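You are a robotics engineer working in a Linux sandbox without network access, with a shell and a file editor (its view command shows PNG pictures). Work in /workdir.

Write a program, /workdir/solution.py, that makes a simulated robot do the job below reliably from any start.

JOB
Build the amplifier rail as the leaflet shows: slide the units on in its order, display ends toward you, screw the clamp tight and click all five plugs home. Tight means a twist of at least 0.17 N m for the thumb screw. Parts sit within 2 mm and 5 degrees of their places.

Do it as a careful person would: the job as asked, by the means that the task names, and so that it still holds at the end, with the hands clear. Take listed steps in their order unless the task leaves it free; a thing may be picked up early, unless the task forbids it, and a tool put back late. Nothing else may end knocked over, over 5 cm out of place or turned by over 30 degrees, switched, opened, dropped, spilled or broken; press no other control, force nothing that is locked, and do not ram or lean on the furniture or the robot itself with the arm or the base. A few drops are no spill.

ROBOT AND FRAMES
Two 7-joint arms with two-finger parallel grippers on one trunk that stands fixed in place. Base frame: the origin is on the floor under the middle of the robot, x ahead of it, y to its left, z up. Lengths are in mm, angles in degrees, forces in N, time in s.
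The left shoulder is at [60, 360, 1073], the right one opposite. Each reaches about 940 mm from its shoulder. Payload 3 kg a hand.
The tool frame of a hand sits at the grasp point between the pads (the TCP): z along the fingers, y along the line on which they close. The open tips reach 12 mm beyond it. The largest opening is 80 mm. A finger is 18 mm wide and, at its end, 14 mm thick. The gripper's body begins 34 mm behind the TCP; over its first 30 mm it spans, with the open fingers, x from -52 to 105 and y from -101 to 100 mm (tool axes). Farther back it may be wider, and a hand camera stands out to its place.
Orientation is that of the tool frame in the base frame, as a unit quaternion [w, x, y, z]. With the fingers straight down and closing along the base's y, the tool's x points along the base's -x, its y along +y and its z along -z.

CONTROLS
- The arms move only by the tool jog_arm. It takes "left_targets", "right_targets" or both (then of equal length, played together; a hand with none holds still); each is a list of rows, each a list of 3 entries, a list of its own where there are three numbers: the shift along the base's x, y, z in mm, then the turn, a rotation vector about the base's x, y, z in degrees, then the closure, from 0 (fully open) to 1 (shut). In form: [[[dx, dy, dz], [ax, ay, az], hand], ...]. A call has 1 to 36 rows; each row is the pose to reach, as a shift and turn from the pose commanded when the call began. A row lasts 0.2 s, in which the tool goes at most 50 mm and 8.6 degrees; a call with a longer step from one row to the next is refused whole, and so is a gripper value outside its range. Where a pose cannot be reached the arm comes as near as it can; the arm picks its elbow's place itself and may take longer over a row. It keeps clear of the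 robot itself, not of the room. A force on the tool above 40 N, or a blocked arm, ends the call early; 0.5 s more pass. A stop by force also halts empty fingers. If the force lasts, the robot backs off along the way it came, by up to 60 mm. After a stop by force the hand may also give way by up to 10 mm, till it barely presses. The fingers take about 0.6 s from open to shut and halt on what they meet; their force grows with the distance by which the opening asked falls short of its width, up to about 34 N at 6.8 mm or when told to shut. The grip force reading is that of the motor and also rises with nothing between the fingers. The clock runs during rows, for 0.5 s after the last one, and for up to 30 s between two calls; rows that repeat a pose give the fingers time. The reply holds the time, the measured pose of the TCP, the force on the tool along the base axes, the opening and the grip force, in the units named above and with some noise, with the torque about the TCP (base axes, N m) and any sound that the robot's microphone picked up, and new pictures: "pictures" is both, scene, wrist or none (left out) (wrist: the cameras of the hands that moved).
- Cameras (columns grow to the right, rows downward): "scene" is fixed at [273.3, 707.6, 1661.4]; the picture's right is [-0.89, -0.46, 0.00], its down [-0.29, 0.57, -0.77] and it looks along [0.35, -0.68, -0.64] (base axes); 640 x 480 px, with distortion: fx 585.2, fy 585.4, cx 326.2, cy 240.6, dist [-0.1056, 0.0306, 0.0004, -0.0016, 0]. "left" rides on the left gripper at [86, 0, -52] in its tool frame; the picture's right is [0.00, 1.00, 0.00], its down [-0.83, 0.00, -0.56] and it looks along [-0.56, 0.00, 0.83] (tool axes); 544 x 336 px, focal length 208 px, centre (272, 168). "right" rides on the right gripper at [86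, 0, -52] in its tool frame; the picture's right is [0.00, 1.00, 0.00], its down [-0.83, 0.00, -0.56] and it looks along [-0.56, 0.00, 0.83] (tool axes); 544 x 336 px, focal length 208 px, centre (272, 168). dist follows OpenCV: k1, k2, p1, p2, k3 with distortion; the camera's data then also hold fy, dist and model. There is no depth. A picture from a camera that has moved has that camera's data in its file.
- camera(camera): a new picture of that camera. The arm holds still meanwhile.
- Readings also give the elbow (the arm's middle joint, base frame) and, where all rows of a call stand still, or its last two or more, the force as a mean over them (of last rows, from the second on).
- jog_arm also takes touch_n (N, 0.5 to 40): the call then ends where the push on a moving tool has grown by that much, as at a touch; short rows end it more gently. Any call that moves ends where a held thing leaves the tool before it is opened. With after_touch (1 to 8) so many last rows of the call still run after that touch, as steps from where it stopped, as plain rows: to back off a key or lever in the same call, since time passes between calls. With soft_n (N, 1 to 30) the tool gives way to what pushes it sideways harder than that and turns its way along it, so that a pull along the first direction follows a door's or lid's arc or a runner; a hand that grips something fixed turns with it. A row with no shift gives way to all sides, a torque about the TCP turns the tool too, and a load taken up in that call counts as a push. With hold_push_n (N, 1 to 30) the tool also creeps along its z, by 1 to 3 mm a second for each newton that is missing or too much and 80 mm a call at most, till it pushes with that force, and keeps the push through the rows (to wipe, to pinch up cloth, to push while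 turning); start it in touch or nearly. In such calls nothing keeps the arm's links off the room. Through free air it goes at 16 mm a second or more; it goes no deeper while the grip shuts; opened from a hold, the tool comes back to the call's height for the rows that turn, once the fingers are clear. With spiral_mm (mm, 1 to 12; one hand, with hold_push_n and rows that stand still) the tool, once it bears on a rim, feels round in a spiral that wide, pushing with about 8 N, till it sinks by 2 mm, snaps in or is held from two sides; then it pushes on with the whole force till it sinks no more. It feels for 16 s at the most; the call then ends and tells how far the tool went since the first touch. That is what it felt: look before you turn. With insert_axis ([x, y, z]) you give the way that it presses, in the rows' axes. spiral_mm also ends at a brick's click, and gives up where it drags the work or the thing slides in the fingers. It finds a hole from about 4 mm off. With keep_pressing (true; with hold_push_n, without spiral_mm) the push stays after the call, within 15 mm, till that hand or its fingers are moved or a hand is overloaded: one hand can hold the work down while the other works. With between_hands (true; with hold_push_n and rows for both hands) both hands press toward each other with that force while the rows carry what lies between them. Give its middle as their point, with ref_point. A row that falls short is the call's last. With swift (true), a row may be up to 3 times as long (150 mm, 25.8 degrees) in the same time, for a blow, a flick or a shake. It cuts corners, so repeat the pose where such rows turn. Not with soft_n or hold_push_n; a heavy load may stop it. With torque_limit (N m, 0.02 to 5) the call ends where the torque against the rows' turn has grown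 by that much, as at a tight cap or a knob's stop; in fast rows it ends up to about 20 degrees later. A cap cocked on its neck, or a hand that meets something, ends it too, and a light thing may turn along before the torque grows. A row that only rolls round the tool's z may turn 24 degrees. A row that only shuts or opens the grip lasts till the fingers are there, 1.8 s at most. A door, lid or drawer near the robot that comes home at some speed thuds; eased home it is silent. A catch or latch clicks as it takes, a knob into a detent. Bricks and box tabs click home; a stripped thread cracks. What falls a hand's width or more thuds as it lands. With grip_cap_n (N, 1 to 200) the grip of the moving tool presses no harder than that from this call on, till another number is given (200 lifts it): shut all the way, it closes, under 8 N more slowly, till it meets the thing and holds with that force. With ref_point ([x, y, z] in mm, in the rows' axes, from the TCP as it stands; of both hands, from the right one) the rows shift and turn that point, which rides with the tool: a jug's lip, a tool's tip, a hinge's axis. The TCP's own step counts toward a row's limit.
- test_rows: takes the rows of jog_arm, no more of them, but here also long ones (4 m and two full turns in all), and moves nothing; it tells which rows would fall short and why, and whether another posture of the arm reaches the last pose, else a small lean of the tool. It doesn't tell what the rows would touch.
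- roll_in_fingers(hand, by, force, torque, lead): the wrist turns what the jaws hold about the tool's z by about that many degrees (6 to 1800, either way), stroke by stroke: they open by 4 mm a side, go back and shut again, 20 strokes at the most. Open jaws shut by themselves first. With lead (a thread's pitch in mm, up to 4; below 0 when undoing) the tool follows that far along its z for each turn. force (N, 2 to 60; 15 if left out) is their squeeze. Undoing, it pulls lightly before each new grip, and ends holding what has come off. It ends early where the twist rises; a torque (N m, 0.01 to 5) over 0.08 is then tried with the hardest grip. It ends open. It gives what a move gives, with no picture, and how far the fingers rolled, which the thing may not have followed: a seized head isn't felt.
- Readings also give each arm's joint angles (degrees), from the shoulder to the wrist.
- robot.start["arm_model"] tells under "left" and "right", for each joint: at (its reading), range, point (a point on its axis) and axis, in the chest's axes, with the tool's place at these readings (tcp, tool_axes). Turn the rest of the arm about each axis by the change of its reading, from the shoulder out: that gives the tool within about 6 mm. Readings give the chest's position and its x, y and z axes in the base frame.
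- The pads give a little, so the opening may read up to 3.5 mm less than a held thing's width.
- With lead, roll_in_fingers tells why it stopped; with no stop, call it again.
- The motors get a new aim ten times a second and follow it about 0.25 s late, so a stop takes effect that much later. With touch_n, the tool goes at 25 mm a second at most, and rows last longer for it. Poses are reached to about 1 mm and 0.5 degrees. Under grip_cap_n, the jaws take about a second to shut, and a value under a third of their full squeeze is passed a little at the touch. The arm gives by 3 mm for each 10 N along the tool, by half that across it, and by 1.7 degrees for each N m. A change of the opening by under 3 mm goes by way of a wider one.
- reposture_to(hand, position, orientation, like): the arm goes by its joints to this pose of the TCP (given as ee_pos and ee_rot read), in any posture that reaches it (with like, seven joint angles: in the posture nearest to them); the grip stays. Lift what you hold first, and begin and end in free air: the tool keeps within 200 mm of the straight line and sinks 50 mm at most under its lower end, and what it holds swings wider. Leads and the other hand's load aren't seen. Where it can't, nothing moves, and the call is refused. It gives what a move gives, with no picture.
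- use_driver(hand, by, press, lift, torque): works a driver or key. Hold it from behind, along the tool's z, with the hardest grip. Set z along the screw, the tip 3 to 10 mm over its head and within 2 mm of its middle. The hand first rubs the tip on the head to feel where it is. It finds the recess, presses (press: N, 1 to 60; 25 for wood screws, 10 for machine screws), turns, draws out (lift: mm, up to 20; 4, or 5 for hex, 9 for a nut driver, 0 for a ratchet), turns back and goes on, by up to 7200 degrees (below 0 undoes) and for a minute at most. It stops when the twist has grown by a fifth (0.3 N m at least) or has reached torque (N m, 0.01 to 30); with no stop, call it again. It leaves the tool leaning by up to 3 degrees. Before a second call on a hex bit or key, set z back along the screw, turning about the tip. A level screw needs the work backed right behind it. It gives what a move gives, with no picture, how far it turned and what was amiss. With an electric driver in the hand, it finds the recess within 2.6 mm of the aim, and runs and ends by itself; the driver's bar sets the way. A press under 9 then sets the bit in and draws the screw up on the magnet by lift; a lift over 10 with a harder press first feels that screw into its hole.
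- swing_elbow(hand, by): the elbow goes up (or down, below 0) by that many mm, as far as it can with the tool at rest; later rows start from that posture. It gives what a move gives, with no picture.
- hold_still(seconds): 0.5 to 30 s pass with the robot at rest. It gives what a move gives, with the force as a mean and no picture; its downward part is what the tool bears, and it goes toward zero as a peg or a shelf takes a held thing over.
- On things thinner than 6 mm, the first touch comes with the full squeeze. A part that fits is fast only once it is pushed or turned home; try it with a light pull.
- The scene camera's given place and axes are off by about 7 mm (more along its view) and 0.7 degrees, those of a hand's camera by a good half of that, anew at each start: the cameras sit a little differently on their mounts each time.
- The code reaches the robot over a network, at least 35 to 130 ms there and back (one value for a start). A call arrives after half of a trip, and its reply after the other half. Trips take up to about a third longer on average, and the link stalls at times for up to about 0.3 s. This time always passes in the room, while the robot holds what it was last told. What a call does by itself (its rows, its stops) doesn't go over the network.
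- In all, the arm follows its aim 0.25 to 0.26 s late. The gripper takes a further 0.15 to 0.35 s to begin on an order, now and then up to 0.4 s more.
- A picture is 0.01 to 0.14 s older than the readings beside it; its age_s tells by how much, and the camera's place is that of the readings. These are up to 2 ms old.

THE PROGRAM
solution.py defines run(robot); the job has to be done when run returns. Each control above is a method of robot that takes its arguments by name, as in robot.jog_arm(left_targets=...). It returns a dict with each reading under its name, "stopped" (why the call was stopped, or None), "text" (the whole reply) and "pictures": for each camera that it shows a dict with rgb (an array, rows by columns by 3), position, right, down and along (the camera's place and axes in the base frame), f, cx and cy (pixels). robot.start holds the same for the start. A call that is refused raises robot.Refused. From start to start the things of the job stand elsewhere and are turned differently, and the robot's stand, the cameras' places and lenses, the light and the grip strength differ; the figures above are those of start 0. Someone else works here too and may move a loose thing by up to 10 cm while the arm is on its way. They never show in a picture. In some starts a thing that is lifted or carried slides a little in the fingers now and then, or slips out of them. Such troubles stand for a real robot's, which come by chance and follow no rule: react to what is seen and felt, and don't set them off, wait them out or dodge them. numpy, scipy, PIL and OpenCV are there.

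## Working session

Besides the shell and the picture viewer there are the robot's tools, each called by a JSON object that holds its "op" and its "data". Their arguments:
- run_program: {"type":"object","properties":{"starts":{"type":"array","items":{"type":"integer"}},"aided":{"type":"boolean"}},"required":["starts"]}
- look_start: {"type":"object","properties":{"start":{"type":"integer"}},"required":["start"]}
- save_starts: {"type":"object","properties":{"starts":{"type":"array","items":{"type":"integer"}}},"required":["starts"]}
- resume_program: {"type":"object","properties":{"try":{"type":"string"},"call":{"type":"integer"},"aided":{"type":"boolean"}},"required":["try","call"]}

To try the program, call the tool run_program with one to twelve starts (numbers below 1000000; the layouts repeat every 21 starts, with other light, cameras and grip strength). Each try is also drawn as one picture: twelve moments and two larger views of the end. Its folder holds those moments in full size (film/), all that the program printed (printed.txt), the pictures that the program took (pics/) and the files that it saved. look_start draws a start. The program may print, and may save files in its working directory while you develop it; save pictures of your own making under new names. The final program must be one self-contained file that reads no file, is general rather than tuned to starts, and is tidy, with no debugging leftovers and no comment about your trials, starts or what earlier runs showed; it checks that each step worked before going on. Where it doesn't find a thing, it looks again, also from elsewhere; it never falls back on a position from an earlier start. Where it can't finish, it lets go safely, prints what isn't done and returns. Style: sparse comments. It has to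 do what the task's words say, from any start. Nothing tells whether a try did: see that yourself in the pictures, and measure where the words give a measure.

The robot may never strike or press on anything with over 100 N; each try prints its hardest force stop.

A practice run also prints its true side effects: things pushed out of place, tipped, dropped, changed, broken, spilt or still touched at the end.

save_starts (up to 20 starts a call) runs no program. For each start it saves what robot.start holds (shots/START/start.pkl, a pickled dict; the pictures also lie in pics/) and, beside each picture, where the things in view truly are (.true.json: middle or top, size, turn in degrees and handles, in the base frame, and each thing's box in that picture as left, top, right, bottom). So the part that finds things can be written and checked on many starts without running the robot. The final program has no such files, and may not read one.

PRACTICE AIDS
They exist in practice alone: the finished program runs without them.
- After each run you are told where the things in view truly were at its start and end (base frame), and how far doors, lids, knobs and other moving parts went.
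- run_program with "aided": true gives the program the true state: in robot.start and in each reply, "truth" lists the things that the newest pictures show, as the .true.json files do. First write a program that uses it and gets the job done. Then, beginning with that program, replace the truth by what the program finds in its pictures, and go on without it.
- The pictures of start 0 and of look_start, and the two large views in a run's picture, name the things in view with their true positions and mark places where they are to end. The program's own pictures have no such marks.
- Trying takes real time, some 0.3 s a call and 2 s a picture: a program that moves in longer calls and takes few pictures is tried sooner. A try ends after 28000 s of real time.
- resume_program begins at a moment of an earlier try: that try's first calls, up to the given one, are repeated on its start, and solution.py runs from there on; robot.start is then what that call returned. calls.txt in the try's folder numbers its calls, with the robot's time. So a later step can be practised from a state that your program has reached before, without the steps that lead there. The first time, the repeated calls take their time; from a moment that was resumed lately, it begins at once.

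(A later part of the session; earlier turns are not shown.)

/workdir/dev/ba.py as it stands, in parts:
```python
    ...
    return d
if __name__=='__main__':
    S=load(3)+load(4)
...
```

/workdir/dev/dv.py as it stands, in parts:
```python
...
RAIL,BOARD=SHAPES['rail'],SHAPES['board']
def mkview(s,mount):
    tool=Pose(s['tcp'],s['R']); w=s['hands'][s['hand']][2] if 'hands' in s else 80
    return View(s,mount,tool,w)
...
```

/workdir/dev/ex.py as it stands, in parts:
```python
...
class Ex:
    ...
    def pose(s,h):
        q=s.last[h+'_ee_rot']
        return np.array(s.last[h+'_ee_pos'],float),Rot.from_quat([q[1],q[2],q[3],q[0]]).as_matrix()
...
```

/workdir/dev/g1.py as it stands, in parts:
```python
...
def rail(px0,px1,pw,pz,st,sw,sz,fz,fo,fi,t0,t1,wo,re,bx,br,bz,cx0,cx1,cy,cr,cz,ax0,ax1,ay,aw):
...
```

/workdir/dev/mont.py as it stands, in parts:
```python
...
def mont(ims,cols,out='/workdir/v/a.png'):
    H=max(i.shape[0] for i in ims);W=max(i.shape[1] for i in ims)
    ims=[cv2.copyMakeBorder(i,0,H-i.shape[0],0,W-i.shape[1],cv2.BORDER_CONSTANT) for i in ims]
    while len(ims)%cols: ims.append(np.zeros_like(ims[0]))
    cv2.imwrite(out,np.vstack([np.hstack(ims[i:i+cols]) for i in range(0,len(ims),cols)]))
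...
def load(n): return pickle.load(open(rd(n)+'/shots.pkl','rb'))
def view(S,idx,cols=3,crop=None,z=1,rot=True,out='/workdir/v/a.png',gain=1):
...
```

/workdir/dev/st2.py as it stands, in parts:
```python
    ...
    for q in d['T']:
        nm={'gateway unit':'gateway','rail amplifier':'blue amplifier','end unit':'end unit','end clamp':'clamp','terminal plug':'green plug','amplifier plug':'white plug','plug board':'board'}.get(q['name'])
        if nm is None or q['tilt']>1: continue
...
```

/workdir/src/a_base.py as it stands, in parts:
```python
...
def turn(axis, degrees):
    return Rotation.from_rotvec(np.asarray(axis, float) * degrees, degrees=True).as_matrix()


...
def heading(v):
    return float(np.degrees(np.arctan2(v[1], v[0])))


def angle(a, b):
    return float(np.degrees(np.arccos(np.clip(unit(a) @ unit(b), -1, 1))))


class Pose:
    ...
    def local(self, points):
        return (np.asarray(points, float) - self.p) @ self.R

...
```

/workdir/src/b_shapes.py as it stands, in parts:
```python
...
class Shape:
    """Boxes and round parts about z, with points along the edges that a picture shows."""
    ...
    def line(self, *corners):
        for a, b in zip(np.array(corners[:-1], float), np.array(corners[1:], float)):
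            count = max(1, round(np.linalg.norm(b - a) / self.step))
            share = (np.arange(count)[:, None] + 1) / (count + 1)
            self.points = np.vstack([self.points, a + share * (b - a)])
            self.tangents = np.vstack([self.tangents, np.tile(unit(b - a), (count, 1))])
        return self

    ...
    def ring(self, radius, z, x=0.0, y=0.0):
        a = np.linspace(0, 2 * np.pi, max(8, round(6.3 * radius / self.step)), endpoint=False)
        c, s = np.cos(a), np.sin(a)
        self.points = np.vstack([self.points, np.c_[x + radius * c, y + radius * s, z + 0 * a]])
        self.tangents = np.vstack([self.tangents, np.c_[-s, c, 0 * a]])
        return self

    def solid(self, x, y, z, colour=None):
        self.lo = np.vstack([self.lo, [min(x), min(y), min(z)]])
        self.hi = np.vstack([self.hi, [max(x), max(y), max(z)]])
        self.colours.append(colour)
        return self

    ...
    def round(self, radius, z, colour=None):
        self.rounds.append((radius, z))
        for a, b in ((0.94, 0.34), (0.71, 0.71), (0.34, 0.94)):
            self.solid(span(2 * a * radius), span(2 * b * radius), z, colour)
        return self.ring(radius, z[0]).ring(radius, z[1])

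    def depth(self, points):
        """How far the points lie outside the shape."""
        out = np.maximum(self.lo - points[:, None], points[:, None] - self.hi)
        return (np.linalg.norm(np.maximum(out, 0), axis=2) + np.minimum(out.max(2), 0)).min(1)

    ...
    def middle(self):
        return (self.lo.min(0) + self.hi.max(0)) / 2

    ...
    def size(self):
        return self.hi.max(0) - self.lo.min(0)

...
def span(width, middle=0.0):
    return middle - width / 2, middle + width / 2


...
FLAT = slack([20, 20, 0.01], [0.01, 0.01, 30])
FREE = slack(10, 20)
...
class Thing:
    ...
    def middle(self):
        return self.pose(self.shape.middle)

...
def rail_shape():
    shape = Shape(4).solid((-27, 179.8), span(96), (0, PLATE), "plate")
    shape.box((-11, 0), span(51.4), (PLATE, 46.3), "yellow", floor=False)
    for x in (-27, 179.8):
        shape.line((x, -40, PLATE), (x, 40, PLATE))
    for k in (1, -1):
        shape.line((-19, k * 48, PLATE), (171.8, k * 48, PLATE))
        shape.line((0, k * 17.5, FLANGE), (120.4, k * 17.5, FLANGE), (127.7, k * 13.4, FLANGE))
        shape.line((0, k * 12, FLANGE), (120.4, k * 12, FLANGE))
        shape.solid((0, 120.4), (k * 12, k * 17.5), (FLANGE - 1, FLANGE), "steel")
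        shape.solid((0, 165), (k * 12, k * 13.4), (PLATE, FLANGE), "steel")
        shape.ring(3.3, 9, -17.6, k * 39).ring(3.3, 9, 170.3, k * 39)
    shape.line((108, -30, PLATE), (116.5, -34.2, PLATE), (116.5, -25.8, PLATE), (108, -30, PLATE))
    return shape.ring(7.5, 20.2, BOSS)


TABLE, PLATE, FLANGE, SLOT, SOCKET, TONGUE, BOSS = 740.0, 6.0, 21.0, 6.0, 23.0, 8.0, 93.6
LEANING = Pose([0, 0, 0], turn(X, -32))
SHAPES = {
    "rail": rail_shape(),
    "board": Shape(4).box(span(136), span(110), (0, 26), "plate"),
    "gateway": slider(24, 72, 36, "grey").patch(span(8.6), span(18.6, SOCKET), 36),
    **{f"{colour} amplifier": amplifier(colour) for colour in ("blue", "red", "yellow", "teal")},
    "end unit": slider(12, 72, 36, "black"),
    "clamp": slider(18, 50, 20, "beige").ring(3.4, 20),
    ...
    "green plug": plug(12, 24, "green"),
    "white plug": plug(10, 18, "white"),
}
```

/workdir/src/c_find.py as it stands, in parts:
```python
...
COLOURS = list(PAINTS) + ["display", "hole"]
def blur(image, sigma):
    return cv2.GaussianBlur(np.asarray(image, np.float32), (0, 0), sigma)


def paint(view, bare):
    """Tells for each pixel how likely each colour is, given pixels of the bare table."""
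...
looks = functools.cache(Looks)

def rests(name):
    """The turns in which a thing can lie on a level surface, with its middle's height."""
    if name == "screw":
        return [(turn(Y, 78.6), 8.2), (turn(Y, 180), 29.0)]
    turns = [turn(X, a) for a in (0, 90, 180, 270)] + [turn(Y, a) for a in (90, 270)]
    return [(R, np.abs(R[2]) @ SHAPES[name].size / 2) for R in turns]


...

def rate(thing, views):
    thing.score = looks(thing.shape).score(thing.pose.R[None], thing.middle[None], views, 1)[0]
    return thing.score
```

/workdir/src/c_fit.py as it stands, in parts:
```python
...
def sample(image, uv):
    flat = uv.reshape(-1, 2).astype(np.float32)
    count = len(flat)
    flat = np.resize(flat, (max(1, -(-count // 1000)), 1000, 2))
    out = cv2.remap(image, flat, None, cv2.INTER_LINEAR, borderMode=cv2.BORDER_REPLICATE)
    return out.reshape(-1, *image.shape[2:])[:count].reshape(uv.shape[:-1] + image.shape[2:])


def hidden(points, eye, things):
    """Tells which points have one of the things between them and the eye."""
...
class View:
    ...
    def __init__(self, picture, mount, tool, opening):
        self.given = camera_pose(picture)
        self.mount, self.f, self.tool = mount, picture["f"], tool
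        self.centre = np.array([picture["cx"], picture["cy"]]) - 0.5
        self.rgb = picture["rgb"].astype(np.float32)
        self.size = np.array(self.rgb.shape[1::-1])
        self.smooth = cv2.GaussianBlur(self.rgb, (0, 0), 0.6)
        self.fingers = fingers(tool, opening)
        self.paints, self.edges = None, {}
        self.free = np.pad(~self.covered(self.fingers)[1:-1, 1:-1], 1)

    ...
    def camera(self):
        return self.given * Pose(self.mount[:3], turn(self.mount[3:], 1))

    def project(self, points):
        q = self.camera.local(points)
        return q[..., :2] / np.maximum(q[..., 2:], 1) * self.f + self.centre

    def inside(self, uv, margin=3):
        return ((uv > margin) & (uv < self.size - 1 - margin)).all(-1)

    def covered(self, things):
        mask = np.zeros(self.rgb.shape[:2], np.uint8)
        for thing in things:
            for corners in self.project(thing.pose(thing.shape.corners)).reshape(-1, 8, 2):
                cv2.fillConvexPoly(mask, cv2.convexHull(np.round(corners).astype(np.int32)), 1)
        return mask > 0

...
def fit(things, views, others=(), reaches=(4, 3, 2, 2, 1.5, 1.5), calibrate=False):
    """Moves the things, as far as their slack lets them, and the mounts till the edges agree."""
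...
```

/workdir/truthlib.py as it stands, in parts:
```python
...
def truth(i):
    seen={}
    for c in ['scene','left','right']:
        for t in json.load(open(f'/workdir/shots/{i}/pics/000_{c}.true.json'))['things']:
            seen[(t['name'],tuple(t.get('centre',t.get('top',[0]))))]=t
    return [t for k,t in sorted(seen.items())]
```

```bash
cd /workdir; cat dev/dv.py dev/mont.py dev/lab.py dev/st1.py dev/st3.py truthlib.py; cat solution.py | tail -60
```

```text
import glob,pickle,sys,json
sys.path.insert(0,'/workdir')
from mont import mont,load,rd
import truthlib
for f in sorted(glob.glob('/workdir/src/[a-z]_*.py')): exec(compile(open(f).read(),f,'exec'))
RAIL,BOARD=SHAPES['rail'],SHAPES['board']
def mkview(s,mount):
    tool=Pose(s['tcp'],s['R']); w=s['hands'][s['hand']][2] if 'hands' in s else 80
    return View(s,mount,tool,w)
def draw(view,things,others=(),z=4,pad=14,gain=1.3,box=None):
    U=[edge_points(t,view,list(others)+list(things)) for t in things]
    uv=np.vstack([u[1] for u in U])
    if not len(uv): return np.zeros((10,10,3),np.uint8)
    lo=np.maximum(uv.min(0)-pad,0).astype(int); hi=np.minimum(uv.max(0)+pad,view.size).astype(int)
    if box is not None: lo,hi=np.array(box[:2]),np.array(box[2:])
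    im=(255*(view.rgb[lo[1]:hi[1],lo[0]:hi[0],::-1]/255)**(1/gain)).astype(np.uint8)
    im=cv2.resize(im,None,fx=z,fy=z,interpolation=cv2.INTER_CUBIC)
    for p in uv: cv2.circle(im,tuple(np.round(((p-lo+.5)*z-.5)*16).astype(int)),10,(255,0,255),-1,cv2.LINE_AA,4)
    return cv2.rotate(im,cv2.ROTATE_180)
def shapefit(make,par,items,fixed=(),reaches=(3,2,1.5,1.5,1,1),others=()):
    """items: list of (thing,views); alternate pose fit and parameter fit"""
    keys=[k for k in par if k not in fixed]
    for reach in reaches:
        sh=make(**par)
        for t,vs in items: t.shape=sh; fit([t],vs,others,reaches=(reach,))
        alt=[make(**{**par,k:par[k]+1e-4}) for k in keys]
        Js,Os,Ws=[],[],[]
        for n,(t,vs) in enumerate(items):
            for v in vs:
                P,uv,nr=edge_points(t,v,others)
                if len(P)<5: continue
                e=t.pose.local(v.camera.p); base=sh.outline(e)[0]; L=t.pose.local(P)
                idx=np.linalg.norm(L[:,None]-base[None],axis=2).argmin(1)
                o,w=find_edges(v,uv,nr,reach); J=np.zeros((len(P),len(keys)+6*len(items)))
                for j,a in enumerate(alt):
                    b=a.outline(e)[0]
                    if len(b)==len(base): J[:,j]=((v.project(t.pose(b[idx]))-uv)*nr).sum(1)/1e-4
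                for j in range(6):
                    d=np.zeros(6); d[j]=1e-3
                    J[:,len(keys)+6*n+j]=((v.project(Pose(t.pose.p+d[:3],turn(d[3:],1)@t.pose.R)(L))-uv)*nr).sum(1)/1e-3
                Js.append(J);Os.append(o);Ws.append(w)
        J,o,w0=np.vstack(Js),np.concatenate(Os),np.concatenate(Ws)
        Pr=np.eye(J.shape[1])*.3
        for n,(t,vs) in enumerate(items): a=len(keys)+6*n; Pr[a:a+6,a:a+6]=t.slack
        s=np.zeros(J.shape[1])
        for _ in range(5):
            w=w0/(1+((o-J@s)/(.4*reach))**2)**2; H=J.T@(J*w[:,None])+Pr; s=np.linalg.solve(H,J.T@(w*o))
        for j,k in enumerate(keys): par[k]+=s[j]
    sd=np.sqrt(np.diag(np.linalg.inv(H)))*.4
    print(' '.join('%s=%.2f(%.2f)'%(k,par[k],sd[j]) for j,k in enumerate(keys)),'| med res %.2f'%np.median(np.abs(o[w0>.5])))
    return par
import pickle,cv2,numpy as np,sys,glob
def mont(ims,cols,out='/workdir/v/a.png'):
    H=max(i.shape[0] for i in ims);W=max(i.shape[1] for i in ims)
    ims=[cv2.copyMakeBorder(i,0,H-i.shape[0],0,W-i.shape[1],cv2.BORDER_CONSTANT) for i in ims]
    while len(ims)%cols: ims.append(np.zeros_like(ims[0]))
    cv2.imwrite(out,np.vstack([np.hstack(ims[i:i+cols]) for i in range(0,len(ims),cols)]))
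def rd(n): return sorted(glob.glob('/workdir/runs/%03d_*'%int(n)))[0]
def load(n): return pickle.load(open(rd(n)+'/shots.pkl','rb'))
def view(S,idx,cols=3,crop=None,z=1,rot=True,out='/workdir/v/a.png',gain=1):
    ims=[]
    for i in idx:
        im=np.ascontiguousarray(S[i]['rgb'][:,:,::-1])
        if gain!=1: im=(255*(im/255.)**(1/gain)).astype(np.uint8)
        if crop: im=im[crop[1]:crop[3],crop[0]:crop[2]]
        if rot: im=cv2.rotate(im,cv2.ROTATE_180)
        if z!=1: im=cv2.resize(im,None,fx=z,fy=z,interpolation=cv2.INTER_CUBIC)
        im=im.copy(); cv2.putText(im,str(i),(3,16),0,0.6,(0,255,255),1); ims.append(im)
    mont(ims,cols,out)
"""helpers for experiments run as solution.py"""
from dv import *
LOG=[]
def say(arm,tag):
    r=arm.reply; extra=[l for l in r['text'].split('\n') if not l.startswith(('left_','right_','chest','clock','truth'))]
    print(tag,'p',arm.pose.p.round(1),'aim-p',(arm.aim.p-arm.pose.p).round(1),'F',arm.force,'w',arm.opening,'t',r['clock'],'|',' '.join(extra)[:300])
def snap(arm,name=''):
    v=arm.look(); p=dict(arm.shot['pictures'][arm.side]); p.update(name=name,hand=arm.side,tcp=arm.pose.p,R=arm.pose.R,truth=arm.shot.get('truth'),hands={arm.side:(arm.pose.p,arm.pose.R,arm.opening)})
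    LOG.append(p); pickle.dump(LOG,open('shots.pkl','wb')); return v
def P(x,y,yaw,z=740): return Pose([x,y,z],turn(Z,yaw))
ALONG=np.array([-0.5622,0,0.827]); EYE=np.array([86,0,-52.])
def camto(arm,target,dist,R):
    g=Pose(np.array(target,float)-R@ALONG*dist-R@EYE,R); arm.move(g,rest=1); return g
def say(arm,tag):
    r=arm.reply; extra=[l for l in r['text'].split('\n') if not l.startswith(('left_','right_','chest','clock','truth')) and 'joints allow' not in l]
    print(tag,'p',arm.pose.p.round(1),'e',(arm.aim.p-arm.pose.p).round(1),'F',arm.force,'w',arm.opening,'t',r['clock'],'|',' '.join(extra)[:300])
np.set_printoptions(suppress=True)
def tuck(R):
    q=R.joints+np.array([25,0,-40,0,30,0,0]); quat=np.roll(Rotation.from_matrix(R.aim.R).as_quat(),1)
    R.take(R.robot.reposture_to(hand='right',position=R.aim.p.tolist(),orientation=quat.tolist(),like=q.tolist())); R.aim=R.pose; print('elbow',R.elbow)
def travel(A,goal,z=860):
    a=A.aim; return A.move(Pose([*a.p[:2],max(z,a.p[2])],a.R),Pose([*goal.p[:2],max(z,goal.p[2])],goal.R),goal,rest=1)
def pick(A,t,G,w,up=30):
    g=t.pose*G; A.closure=1-min(80,w+12)/80
    travel(A,g.moved(up*Z)); v=snap(A,'pre'); fit([t],[v],reaches=(6,4,3,2,1.5)); g=t.pose*G
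    print('pre',t.name,t.pose.p.round(1),round(t.support,2))
    A.move(g.moved(20*Z),rest=1); A.move(g,mm=5,touch_n=5); A.grip(0); say(A,'grip'); return t.pose.inv()*A.pose
def inhand(A,t,G,others=()):
    v=snap(A,'held'); t.pose=v.tool*G.inv(); t.slack=slack([3,.15,3],[2,5,1],v.tool.R); fit([t],[v],others); G2=t.pose.inv()*v.tool
    print('in hand',(G2.p-G.p).round(2),rotvec(G2.R@G.R.T).round(2),round(t.support,2)); return G2,v
def boot(robot):
    s=pickle.load(open('/workdir/shots/3/start.pkl','rb')); now=robot.start
    class Rb: start=s
    out=[]
    for h in ('left','right'):
        a=Arm(Rb,h); a.robot=robot; a.take(now); a.aim=a.pose; out.append(a)
    return out
from dv import *
np.set_printoptions(suppress=True,linewidth=170)
out={}
for n in (0,2,4,5,6,7,8,10,13,14):
    S=pickle.load(open(f'../runs/008_start{n}/shots.pkl','rb')); M={'left':np.zeros(6),'right':np.zeros(6)}
    V=[mkview(s,M[s['hand']]) for s in S]
    best=None
    for x in (725,775):
        for y in (-37,-87,-137):
            for h in M: M[h][:]=0
            t=Thing('rail',RAIL,Pose([x,y,740],turn(Z,-90))); fit([t],V,reaches=(8,6,4,3,2,1.5,1.5),calibrate=True)
            if best is None or t.support>best[0].support: best=(t,{h:M[h].copy() for h in M})
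    rail=best[0]
    for h in M: M[h][:]=best[1][h]
    print(n,rail.pose.p.round(1),round(heading(rail.pose.R[:,0]),2),round(rail.support,2),M['right'].round(1),M['left'].round(1))
    T={}
    for s in S:
        for q in s['truth'] or []:
            if 'size' in q: T.setdefault((q['name'],tuple(q['centre'])),q)
    out[n]=dict(rail=(rail.pose.p,rail.pose.R),M=M,T=list(T.values()))
    print('   ',[(q['name'][:12],q['centre'],q['yaw'],q['tilt']) for q in T.values() if q['tilt']>1 or 'board' in q['name'] or 'leaf' in q['name']])
pickle.dump(out,open('st1.pkl','wb'))
from dv import *
import time
D=pickle.load(open('st1.pkl','rb')); ims=[]
pal=dict(table=(120,120,120),shade=(90,90,90),white=(255,255,255),beige=(120,200,255),grey=(255,0,255),steel=(255,200,150),plate=(90,40,40),black=(0,0,0),blue=(255,0,0),red=(0,0,255),yellow=(0,255,255),teal=(160,160,0),green=(0,255,0),orange=(0,120,255))
for n,idx in ((5,(1,3,9)),(8,(1,3,9)),(2,(1,3,9)),(7,(1,3,9))):
    d=D[n]; S=pickle.load(open(f'../runs/008_start{n}/shots.pkl','rb')); rail=Thing('rail',RAIL,Pose(*d['rail']))
    for i in idx:
        v=mkview(S[i],d['M'][S[i]['hand']])
        g=np.stack(np.meshgrid(np.arange(rail.pose.p[0]-200,rail.pose.p[0]+90,10),np.arange(rail.pose.p[1]-580,rail.pose.p[1]+360,10),[740]),-1).reshape(-1,3)
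        uv=v.project(g); ok=v.inside(uv)&~hidden(g+.2*Z,v.camera.p,[rail]+v.fingers)
        t=time.time(); paint(v,uv[ok]); t=time.time()-t
        im=np.einsum('kij,kc->ijc',v.paints[:14]/255,np.array([pal[k] for k in PAINTS])).astype(np.uint8); im[~v.free]=(60,0,60)
        ims.append(cv2.rotate(im,cv2.ROTATE_180))
print(t); mont(ims,3)
import json
def truth(i):
    seen={}
    for c in ['scene','left','right']:
        for t in json.load(open(f'/workdir/shots/{i}/pics/000_{c}.true.json'))['things']:
            seen[(t['name'],tuple(t.get('centre',t.get('top',[0]))))]=t
    return [t for k,t in sorted(seen.items())]
import sys; sys.path[:0]=['/workdir/dev','/workdir']
from lab import *
def run(robot):
    L,R=boot(robot); R.closure=.5
    def show():
        R.look(); print('   ',[q for q in R.shot['truth'] if 'screw' in q['name']])
    show()
    for by,tq in [(360,.1),(180,.1),(180,.1),(180,.1),(90,.1),(90,.14),(90,.18),(90,.22),(90,.26),(90,.3),(90,.3),(90,.4)]:
        R.take(robot.roll_in_fingers(hand='right',by=by,force=60,torque=tq,lead=1.0)); R.aim=R.pose; say(R,'roll %g %g'%(by,tq)); show()
```

View /workdir/start0/pics/000_scene.png

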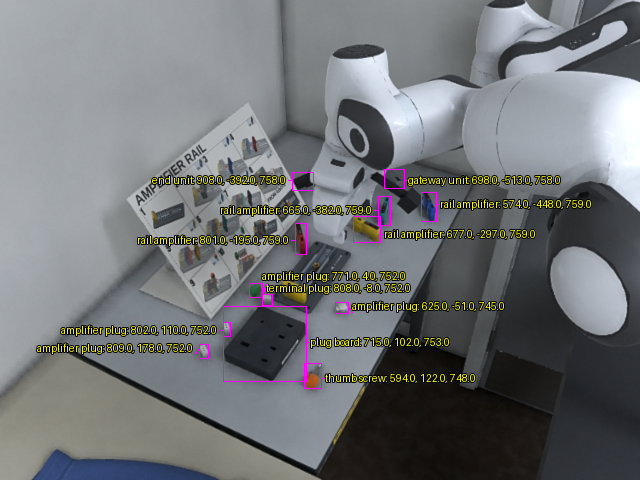

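```bash
cd /workdir/dev; cat > /tmp/t.py <<'E'
import sys; sys.path[:0]=['/workdir/dev','/workdir']
from dv import *
for i in range(20):
    s=pickle.load(open(f'/workdir/shots/{i}/start.pkl','rb'))
    T=truthlib.truth(i)
    print(i,'L',np.round(s['left_ee_pos']),'R',np.round(s['right_ee_pos']),s['left_ee_rot'],s['right_ee_rot'],np.round(s['chest position']),[(t['centre'],t['yaw']) for t in T if 'board' in t['name']],[(t.get('centre'),t.get('yaw'),t.get('size')) for t in T if 'leaf' in t['name']], sorted(t['tilt'] for t in T if 'plug' in t['name'] and 'board' not in t['name']))
print(truthlib.truth(0))
E
python /tmp/t.py | cut -c1-330; python -c "
from dv import *
from mont import view
S=pickle.load(open('../runs/008_start5/shots.pkl','rb'))
print([(s['hand'],s['tcp'].round()) for s in S])
view(S,[0,2,4,6,8,10,11,12,9],3)"
```

```text
0 L [ 572.   24. 1062.] R [ 468. -413. 1014.] [0.0, 0.0, 1.0, 0.0] [0.0, 0.0, 1.0, 0.0] [   0.   -0. 1073.] [([715.0, 102.0, 753.0], -90.0)] [] [0, 0, 0, 0, 90]
1 L [ 610.  135. 1037.] R [ 481. -357. 1039.] [0.0, 0.0, 1.0, 0.0] [0.0, 0.0, 1.0, 0.0] [  -0.   -0. 1073.] [([715.0, 102.0, 753.0], -90.0)] [] [0, 0, 0, 0, 0]
2 L [ 431.  557. 1050.] R [ 461. -410. 1064.] [0.0, 0.0, 1.0, 0.0] [0.0, 0.0, 1.0, 0.0] [  -0.   -0. 1073.] [] [] [0, 0, 0, 0, 0]
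3 L [ 622.  -26. 1102.] R [ 475. -476. 1063.] [0.0, 0.0, 1.0, 0.0] [0.0, 0.0, 1.0, 0.0] [  -0.    0. 1073.] [([715.0, 52.0, 753.0], -90.0)] [([941.0, -160.0, 873.0], -88.0, [420.0, 193.0, 265.0])] [0, 0, 0, 0, 0]
4 L [ 528.   -0. 1063.] R [ 362. -376. 1093.] [0.0, 0.0, 1.0, 0.0] [0.0, 0.0, 1.0, 0.0] [  -0.    0. 1073.] [([765.0, 102.0, 753.0], -90.0)] [] [0, 0, 0, 0, 0]
5 L [ 649.   -2. 1060.] R [ 398. -427. 1094.] [0.0, 0.0, 1.0, 0.0] [0.0, 0.0, 1.0, 0.0] [   0.    0. 1073.] [([715.0, 52.0, 753.0], -90.0)] [([959.0, -111.0, 873.0], -91.0, [420.0, 193.0, 265.0])] [0, 0, 0, 0, 8]
6 L [ 480.   72. 1037.] R [ 432. -386. 1065.] [0.0, 0.0, 1.0, 0.0] [0.0, 0.0, 1.0, 0.0] [  -0.   -0. 1073.] [([715.0, 102.0, 753.0], -90.0)] [] [0, 0, 0, 0, 90]
7 L [ 482.   59. 1022.] R [ 502. -409. 1026.] [0.0, 0.0, 1.0, 0.0] [0.0, 0.0, 1.0, 0.0] [  -0.   -0. 1073.] [([735.0, 71.0, 753.0], -106.0)] [] [0, 0, 0, 90, 90]
8 L [ 676.  119. 1080.] R [ 554. -385. 1087.] [0.0, 0.0, 1.0, 0.0] [0.0, 0.0, 1.0, 0.0] [   0.   -0. 1073.] [([794.0, 91.0, 753.0], -82.0)] [] [0, 0, 0, 0, 90]
9 L [ 519.  -27. 1040.] R [ 500. -431. 1045.] [0.0, 0.0, 1.0, 0.0] [0.0, 0.0, 1.0, 0.0] [  -0.   -0. 1073.] [([739.0, -11.0, 753.0], -86.0)] [] [0, 0, 0, 0, 90]
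10 L [ 480.   71. 1017.] R [ 557. -422. 1060.] [0.0, 0.0, 1.0, 0.0] [0.0, 0.0, 1.0, 0.0] [  -0.    0. 1073.] [([715.0, 52.0, 753.0], -90.0)] [] [0, 0, 0, 0, 17]
11 L [ 651.  -17. 1056.] R [ 481. -437. 1075.] [0.0, 0.0, 1.0, 0.0] [0.0, 0.0, 1.0, 0.0] [  -0.    0. 1073.] [([764.0, -6.0, 753.0], -85.0)] [] [0, 0, 0, 0, 0]
12 L [ 482.   52. 1043.] R [ 454. -386.  995.] [0.0, 0.0, 1.0, 0.0] [0.0, 0.0, 1.0, 0.0] [  -0.   -0. 1073.] [([715.0, 52.0, 753.0], -90.0)] [] [0, 0, 0, 0, 0]
13 L [ 408.   42. 1066.] R [ 489. -489. 1050.] [0.0, 0.0, 1.0, 0.0] [0.0, 0.0, 1.0, 0.0] [  -0.   -0. 1073.] [([715.0, 2.0, 753.0], -90.0)] [] [0, 0, 0, 0, 90]
14 L [ 407.   53. 1058.] R [ 426. -316.  996.] [0.0, 0.0, 1.0, 0.0] [0.0, 0.0, 1.0, 0.0] [   0.   -0. 1073.] [([661.0, 118.0, 753.0], -82.0)] [] [0, 0, 0, 0, 90]
15 L [ 621.  102. 1096.] R [ 483. -384. 1096.] [0.0, 0.0, 1.0, 0.0] [0.0, 0.0, 1.0, 0.0] [   0.   -0. 1073.] [([715.0, 52.0, 753.0], -90.0)] [] [0, 0, 0, 0, 90]
16 L [ 484.   36. 1011.] R [ 438. -345. 1076.] [0.0, 0.0, 1.0, 0.0] [0.0, 0.0, 1.0, 0.0] [  -0.    0. 1073.] [([751.0, 61.0, 753.0], -90.0)] [] [0, 0, 0, 0, 90]
17 L [ 602.  226. 1024.] R [ 555. -325. 1091.] [0.0, 0.0, 1.0, 0.0] [0.0, 0.0, 1.0, 0.0] [  -0.    0. 1073.] [([765.0, 102.0, 753.0], -90.0)] [] [0, 0, 0, 0, 0]
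18 L [ 4.850e+02 -1.000e+00  1.066e+03] R [ 464. -475. 1057.] [0.0, 0.0, 1.0, 0.0] [0.0, 0.0, 1.0, 0.0] [  -0.   -0. 1073.] [([765.0, 52.0, 753.0], -90.0)] [] [0, 0, 0, 0, 90]
19 L [ 483.  -41. 1004.] R [ 386. -362. 1058.] [0.0, 0.0, 1.0, 0.0] [0.0, 0.0, 1.0, 0.0] [  -0.   -0. 1073.] [([715.0, 2.0, 753.0], -90.0)] [] [0, 0, 0, 0, 90]
[{'name': 'amplifier plug', 'centre': [625.0, -51.0, 745.0], 'size': [10.0, 18.0, 24.0], 'yaw': 47.0, 'tilt': 90, 'foot_top_z': [740.0, 750.0], 'box': [452, 170, 468, 183]}, {'name': 'amplifier plug', 'centre': [771.0, 4.0, 752.0], 'size': [10.0, 18.0, 24.0], 'yaw': 133.0, 'tilt': 0, 'foot_top_z': [740.0, 764.0]}, {'name': 'ampl
[('right', array([ 598., -561.,  900.])), ('right', array([ 600., -398.,  899.])), ('right', array([ 598., -242.,  899.])), ('right', array([601., -81., 899.])), ('right', array([759., -80., 900.])), ('right', array([ 770., -240.,  902.])), ('right', array([ 771., -400.,  900.])), ('right', array([ 771., -560.,  903.])), ('left', array([599., 199., 902.])), ('left', array([600.,  50., 903.])), ('left', array([ 600., -101.,  901.])), ('left', array([761.,  48., 900.])), ('left', array([768., 199., 901.]))]
```

View /workdir/v/a.png

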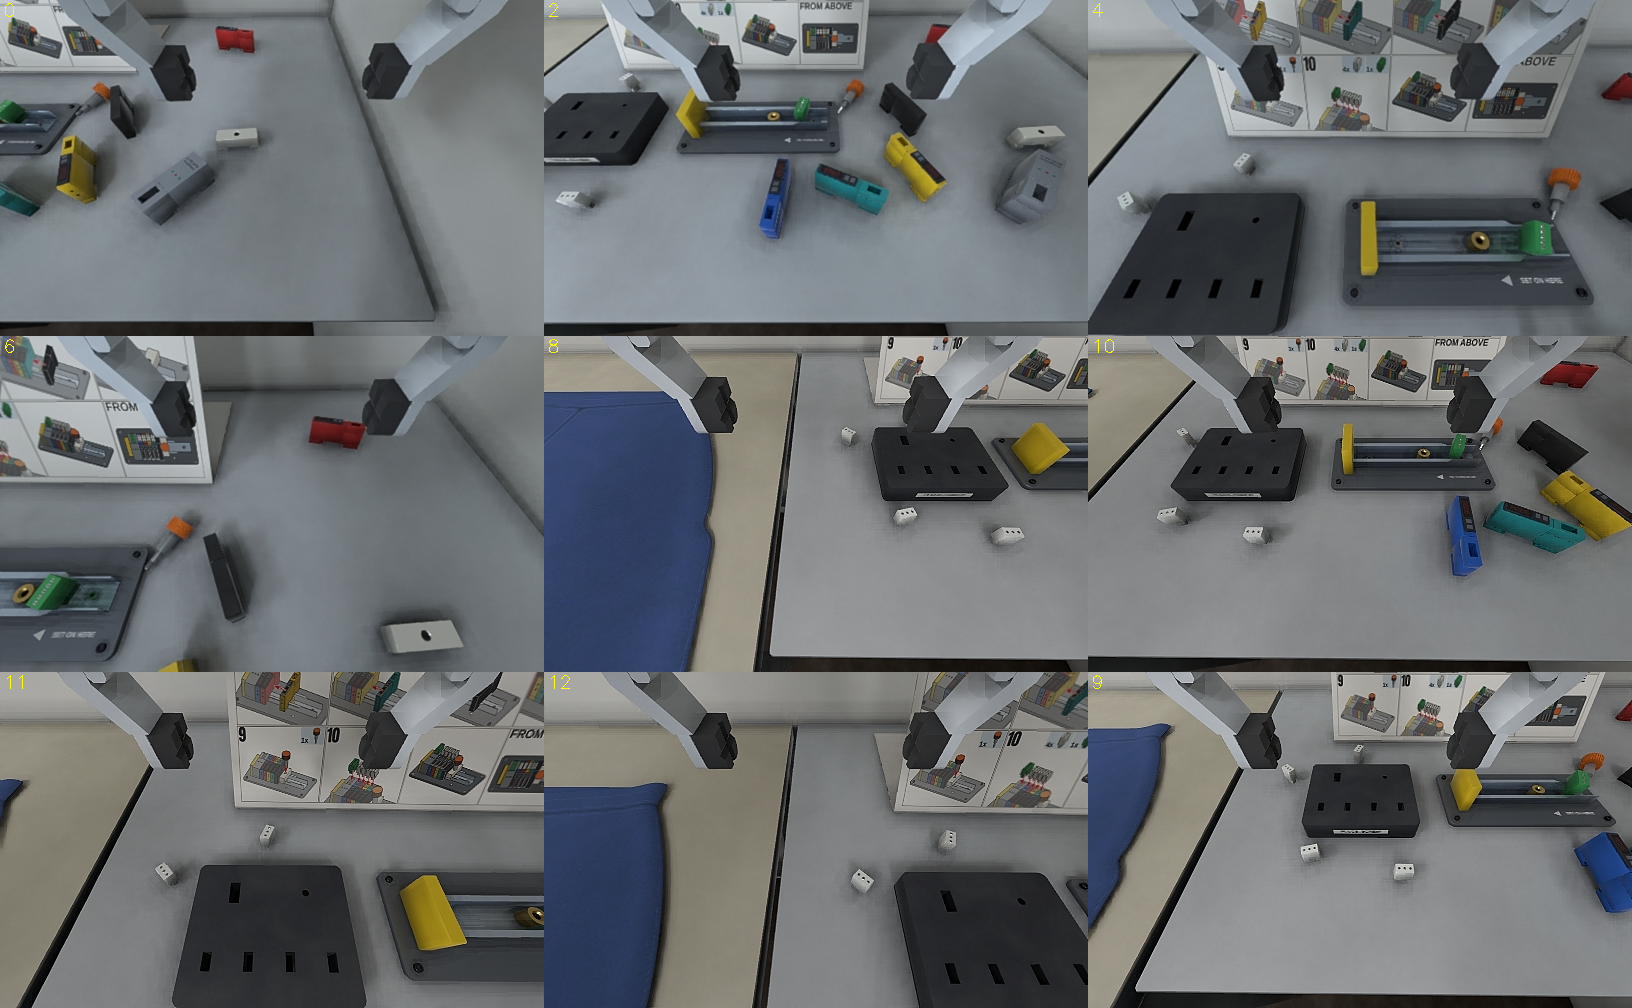

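```bash
cd /workdir/dev; cat > st4.py <<'E'
from dv import *
np.set_printoptions(suppress=True,linewidth=170)
D=pickle.load(open('st1.pkl','rb')); ims=[]
n=5; d=D[n]; S=pickle.load(open(f'../runs/008_start{n}/shots.pkl','rb'))
t=[q for q in d['T'] if 'leaf' in q['name']][0]; print(t)
P=Pose([*t['centre'][:2],740],turn(Z,t['yaw']))
for lean in (25,30):
  for i in (4,5,11,2):
    v=mkview(S[i],d['M'][S[i]['hand']])
    u,w=np.meshgrid(np.arange(-230,230,.6),np.arange(200,-20,-.6))
    pts=(P*Pose([0,-96.5,0],turn(X,-lean)))(np.stack([u,0*u,w],-1))
    uv=v.project(pts); im=sample(v.rgb,uv)*v.inside(uv)[...,None]
    ims.append(im[...,::-1].astype(np.uint8))
mont([ims[k] for k in (0,4,1,5,2,6)],2)
E
python st4.py
```

```text
{'name': 'amplifier rail leaflet', 'centre': [959.0, -111.0, 873.0], 'size': [420.0, 193.0, 265.0], 'yaw': -91.0, 'tilt': 0, 'foot_top_z': [740.0, 1005.0]}
```

View /workdir/v/a.png

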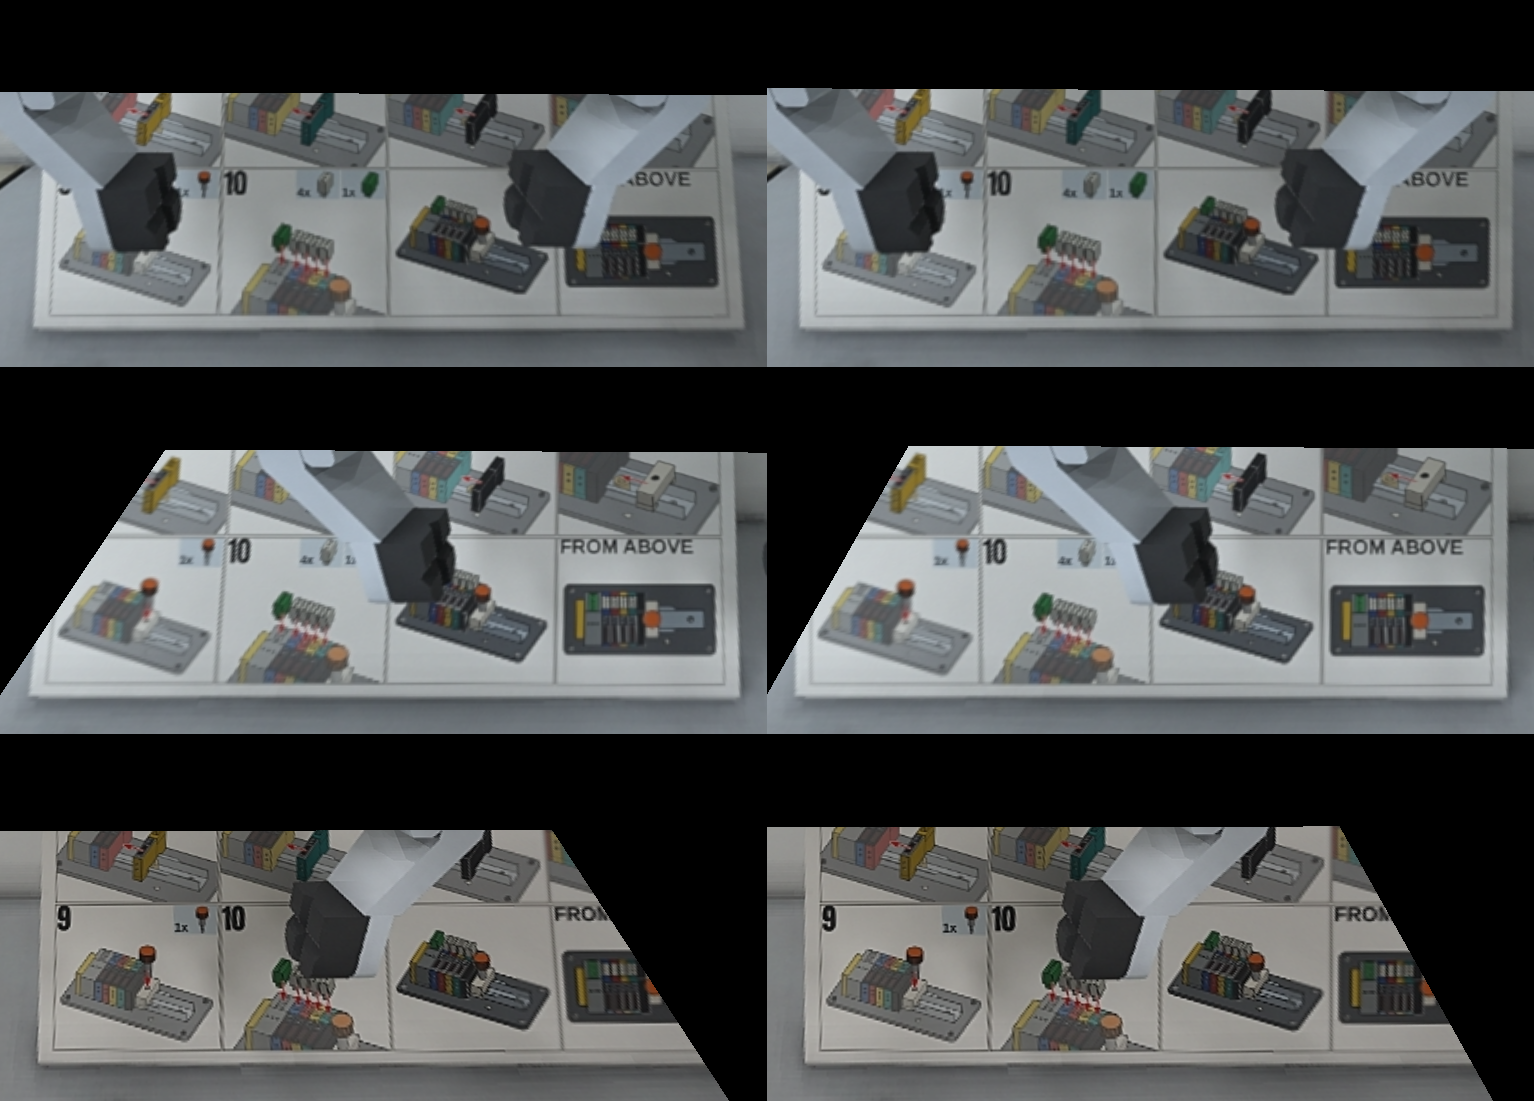

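```bash
cd /workdir; python - <<'E'
import re
s=open('src/b_shapes.py').read()
s=s.replace('''    return shape.ring(7.5, 20.2, BOSS)

''','''    return shape.ring(7.5, 20.2, BOSS).solid(span(13, BOSS), span(13), (PLATE, 20.2), "orange")


def leaflet_shape():
    shape = Shape(8).solid(span(420), (0, 25), (0, 300), "white")
    for x in (-210, -201, -100.5, 0, 100.5, 201, 210):
        shape.line((x, 0, 10), (x, 0, 185))
    for z in (1, 8, 95):
        shape.line((-205, 0, z), (205, 0, z))
    return shape

''')
s=s.replace('LEANING = Pose([0, 0, 0], turn(X, -32))\n','')
s=s.replace('''    "board": Shape''','''    "leaflet": leaflet_shape(),
    "board": Shape''')
open('src/b_shapes.py','w').write(s)
s=open('src/c_fit.py').read()
s=s.replace('''self.free = np.pad(~self.covered(self.fingers)[1:-1, 1:-1], 1)''','''self.free = np.pad(~ndimage.binary_dilation(self.covered(self.fingers), iterations=4)[1:-1, 1:-1], 1)''')
s=s.replace('''    def covered(self, things):''','''    def shows(self, points, things=()):
        uv = self.project(points)
        u, v = np.clip(uv + 0.5, 0, self.size - 1).astype(int).T
        return self.free[v, u] & ~hidden(points, self.camera.p, things)

    def covered(self, things):''')
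open('src/c_fit.py','w').write(s)
s=open('src/c_find.py').read()
s=s[:s.index('def rests(name):')]+'''def rate(thing, views):
    thing.score = looks(thing.shape).score(thing.pose.R[None], thing.middle[None], views, 1)[0]
    return thing.score


def rests(name):
    """The turns in which a thing can lie on a level surface."""
    if name == "screw":
        return [turn(Y, 78.6), turn(Y, 180)]
    if name in ("rail", "board", "leaflet"):
        return [turn(X, -30 * (name == "leaflet"))]
    return [turn(X, a) for a in (0, 90, 180, 270)] + [turn(Y, a) for a in (90, 270)]


def drop(shape, R):
    """The height of a shape's middle above the surface that it rests on."""
    return -((shape.points - shape.middle) @ R[2]).min() if shape.size.max() < 200 else R[2] @ shape.middle


def grid(*axes):
    return np.stack(np.meshgrid(*axes, indexing="ij"), -1).reshape(-1, len(axes))


def floor(points, things):
    """The height of whatever lies under the points."""
    top = np.full(len(points), TABLE)
    for thing in things:
        if thing.pose.R[2, 2] > 0.99:
            p = thing.pose.local(points)[:, None, :2]
            over = ((p > thing.shape.lo[:, :2]) & (p < thing.shape.hi[:, :2])).all(2)
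            top = np.maximum(top, (over * (thing.pose.p[2] + thing.shape.hi[:, 2])).max(1))
    return top


def best_views(point, views, others, count=5):
    views = [v for v in views if v.inside(v.project(point), 10) and v.shows(point[None], others)[0]]
    return sorted(views, key=lambda v: np.linalg.norm(v.camera.p - point))[:count]


def search(name, turns, middles, views, others, loose=False, spread=4.0):
    """Improves the most likely of these poses at random, then fits the best ones."""
    shape, chance = SHAPES[name], np.random.default_rng(0)
    score, found = looks(shape).score, []
    free = np.array([1, 1, loose]), np.array([loose, loose, 1])
    scores = np.concatenate([score(turns[i:i + 2000], middles[i:i + 2000], views, 3) for i in range(0, len(turns), 2000)])
    for keep, reach, scale in ((60, 3, 1), (40, 3, 0.7), (24, 2, 0.5), (16, 2, 0.3), (10, 1, 0.2), (8, 1, 0.12)):
        pick, tries = np.argsort(-scores)[:keep], 40 if loose else 14
        steps = chance.normal(0, spread * scale, (2, len(pick), tries, 3)) * (np.arange(tries) > 0)[:, None]
        middles = middles[pick, None] + steps[0] * free[0]
        twist = (steps[1] * free[1] * 100 / shape.size.max()).reshape(-1, 3)
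        turns = turn(twist, 1).reshape(len(pick), tries, 3, 3) @ turns[pick, None]
        scores = score(turns.reshape(-1, 3, 3), middles.reshape(-1, 3), views, reach).reshape(len(pick), tries)
        pick = np.arange(len(pick)), scores.argmax(1)
        turns, middles, scores = turns[pick], middles[pick], scores[pick]
    for i in np.argsort(-scores)[:3]:
        found.append(Thing(name, shape, Pose(middles[i] - turns[i] @ shape.middle, turns[i]), FREE if loose else FLAT))
        fit(found[-1:], views, others, (2, 1.5, 1.5))
    return max(found, key=lambda thing: rate(thing, views))


def search_at(name, spot, views, others):
    """The thing near that spot, lying flat if that explains the pictures."""
    shape = SHAPES[name]
    views = best_views(spot, views, others)
    if not views:
        return None
    steps = np.linspace(-1, 1, 5 if shape.size.max() < 100 else 9) * (3 + shape.size.max() / 7)
    spots = spot + grid(steps, steps, [0])
    spots[:, 2] = floor(spots, [o for o in others if o.name in ("rail", "board")])
    turns = [turn(Z, a) @ R for R in rests(name) for a in range(0, 360, 15 if shape.size.max() < 100 else 6)]
    middles = np.vstack([spots + drop(shape, R) * Z for R in turns])
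    flat = search(name, np.repeat(turns, len(spots), 0), middles, views, others)
    if flat.score > CLEAR or shape.size.max() > 100:
        return flat
    middles = spot + np.random.default_rng(0).normal(0, steps[-1] / 2, (8000, 3))
    loose = search(name, Rotation.random(8000, 0).as_matrix(), middles, views, others, loose=True)
    return loose if loose.score > flat.score + 0.05 and loose.pose(shape.points)[:, 2].min() > TABLE - 2 else flat


def spots_for(name, views, area, others):
    """The places in the area where most views agree on the thing's colour, best first."""
    shape = SHAPES[name]
    axes = [np.arange(*limits, 4.0) for limits in area] + [TABLE + np.array([6, 15, 24, 33])]
    spots = grid(*axes)
    total, weights = np.zeros(len(spots)), np.full(len(spots), 0.3)
    for view in views:
        u, v = np.clip(view.project(spots) + 0.5, 0, view.size - 1).astype(int).T
        alike = [o for o in others if shape.colours[0] in o.shape.colours + ["black"] * (o.name in ("rail", "board"))]
        weight = view.free[v, u] * (200 / np.linalg.norm(spots - view.camera.p, axis=1)) ** 2
        total += weight * view.paints[COLOURS.index(shape.colours[0]), v, u] / 255
        weights += weight
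    votes = (total / weights).reshape([len(a) for a in axes])
    smooth = blur(votes.max(2) ** 2, shape.size.max() / 24)
    peaks = np.argwhere((smooth == ndimage.maximum_filter(smooth, 7)) & (smooth > 0.01))
    out = [(smooth[i, j], spots.reshape(*votes.shape, 3)[i, j, votes[i, j].argmax()]) for i, j in peaks]
    out = [(vote, spot) for vote, spot in out if all(o.shape.depth(o.pose.local([spot]))[0] > 3 for o in others)]
    return sorted(out, key=lambda pair: -pair[0])


CLEAR, PLAUSIBLE = 0.8, 0.5
'''
open('src/c_find.py','w').write(s)
E
cat > dev/st5.py <<'E'
from dv import *
import time
np.set_printoptions(suppress=True,linewidth=170)
D=pickle.load(open('st1.pkl','rb'))
TN={'gateway':'gateway','end unit':'end unit','clamp':'clamp','screw':'screw','green plug':'terminal plug','white plug':'amplifier plug','board':'board','leaflet':'leaflet'}
def cmp(t,T):
    key=TN.get(t.name,'rail amplifier'); C=[q for q in T if key in q['name']]
    if not C: return 'no truth'
    q=min(C,key=lambda q:np.linalg.norm(t.middle-q['centre']))
    return 'd %s yaw %.0f/%.0f tilt %.0f/%.0f'%((t.middle-q['centre']).round(1),heading(t.pose.R[:,0]),q['yaw'],angle(t.pose.R[:,2],Z),q['tilt'])
if __name__=='__main__':
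  for n in map(int,sys.argv[1:]):
    d=D[n]; S=pickle.load(open(f'../runs/008_start{n}/shots.pkl','rb')); rail=Thing('rail',RAIL,Pose(*d['rail']))
    V=[mkview(s,d['M'][s['hand']]) for s in S]
    r=rail.pose.p; area=[(r[0]-220,r[0]+300),(r[1]-600,r[1]+380)]
    g=grid(np.arange(r[0]-200,r[0]+90,10),np.arange(r[1]-580,r[1]+360,10),[740.2])
    for v in V: paint(v,v.project(g[v.shows(g,[rail])]))
    others=[rail]; t0=time.time()
    mids=grid(np.arange(r[0]+130,r[0]+330,8),np.arange(r[1]-220,r[1]+140,8),[TABLE+drop(SHAPES['leaflet'],rests('leaflet')[0])])
    turns=[turn(Z,a)@rests('leaflet')[0] for a in range(-104,-75,2)]
    lv=best_views(r+[130,-40,60],V,[],4)
    L=search('leaflet',np.repeat(turns,len(mids),0),np.tile(mids,(len(turns),1)),lv,others)
    print(n,'leaflet %.2f %.2f'%(L.score,L.support),cmp(L,d['T']),'%.1fs'%(time.time()-t0)); others.append(L)
    for name in list(SHAPES)[2:]:
        t0=time.time(); sp=spots_for(name,V,area,others); k=6 if name=='white plug' else 2; res=[]
        for vote,spot in sp[:k]:
            t=search_at(name,spot,V,others)
            if t: res.append(t); print('  %-16s vote %.2f score %.2f sup %.2f %s %s'%(name,vote,t.score,t.support,'L' if t.slack is FREE else ' ',cmp(t,d['T'])),'%.1fs'%(time.time()-t0))
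        others+=sorted(res,key=lambda t:-t.score)[:k-2 or 1]
E
cd dev; python st5.py 5
```

```text
5 leaflet 0.50 0.41 d [-6.9 95.8 -9.3] yaw -91/-91 tilt 30/0 6.7s
  board            vote 0.56 score 0.67 sup 0.74   d [-1.4 -2.3  0. ] yaw 90/-90 tilt 0/0 3.7s
  board            vote 0.13 score 0.27 sup 0.22   d [ -49.2 -201.8    0. ] yaw 180/-90 tilt 0/0 6.8s
  gateway          vote 0.18 score 0.48 sup 0.54   d [-2.1 -2.5  0.1] yaw 48/48 tilt 0/0 6.6s
  gateway          vote 0.17 score 0.48 sup 0.54   d [-2.1 -2.5  0.1] yaw 48/48 tilt 0/0 11.0s
  blue amplifier   vote 0.56 score 0.94 sup 0.63   d [-1.6 -2.3 -0.4] yaw 83/83 tilt 0/0 2.4s
  blue amplifier   vote 0.05 score 0.60 sup 0.29   d [-36.  509.6  -0.4] yaw -84/83 tilt 180/0 5.6s
  red amplifier    vote 0.69 score 0.93 sup 0.66   d [-1.5 -2.5 -0.3] yaw 166/166 tilt 0/0 3.2s
  yellow amplifier vote 0.39 score 0.88 sup 0.62   d [-2.1 -2.6 -0.3] yaw -65/-65 tilt 0/0 2.9s
  yellow amplifier vote 0.37 score 0.88 sup 0.62   d [-2.1 -2.6 -0.3] yaw -65/-65 tilt 0/0 5.3s
  teal amplifier   vote 0.55 score 0.90 sup 0.63   d [-2.  -1.9 -0.4] yaw 154/154 tilt 0/0 2.6s
  end unit         vote 0.53 score 0.71 sup 0.61   d [-2.3 -1.9  0. ] yaw -66/-66 tilt 0/0 8.4s
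  end unit         vote 0.22 score 0.65 sup 0.65 L d [-87.5 380.9   3.4] yaw -0/-66 tilt 145/0 15.9s
  clamp            vote 0.62 score 0.71 sup 0.67 L d [-179.9  765.1   15.1] yaw 90/4 tilt 161/0 1.8s
  clamp            vote 0.61 score 0.42 sup 0.29   d [-174.8  771.1    0. ] yaw 90/4 tilt 180/0 4.5s
  screw            vote 0.49 score 0.55 sup 0.58   d [-2.7 -2.3  0.8] yaw -33/60 tilt 79/78 7.1s
  screw            vote 0.22 score 0.35 sup 0.38 L d [101.5 225.9  25.6] yaw 92/60 tilt 132/78 13.8s
  green plug       vote 0.83 score 0.67 sup 0.60 L d [-2.3 -2.1  0.3] yaw -108/-108 tilt 8/8 7.3s
  white plug       vote 0.65 score 0.61 sup 0.58   d [-1.7 -1.8  0. ] yaw -2/179 tilt 0/0 6.6s
  white plug       vote 0.64 score 0.59 sup 0.38 L d [ 0.1 -1.6  7.1] yaw 10/-166 tilt 49/0 11.1s
  white plug       vote 0.62 score 0.36 sup 0.32   d [ 63.9 -55.2  -7. ] yaw -48/68 tilt 90/0 17.0s
  white plug       vote 0.62 score 0.36 sup 0.22   d [ 58.4 -27.5  -3. ] yaw -164/68 tilt 90/0 23.1s
  white plug       vote 0.54 score 0.41 sup 0.28 L d [  42.4 -337.1    4.7] yaw 177/68 tilt 134/0 29.4s
```

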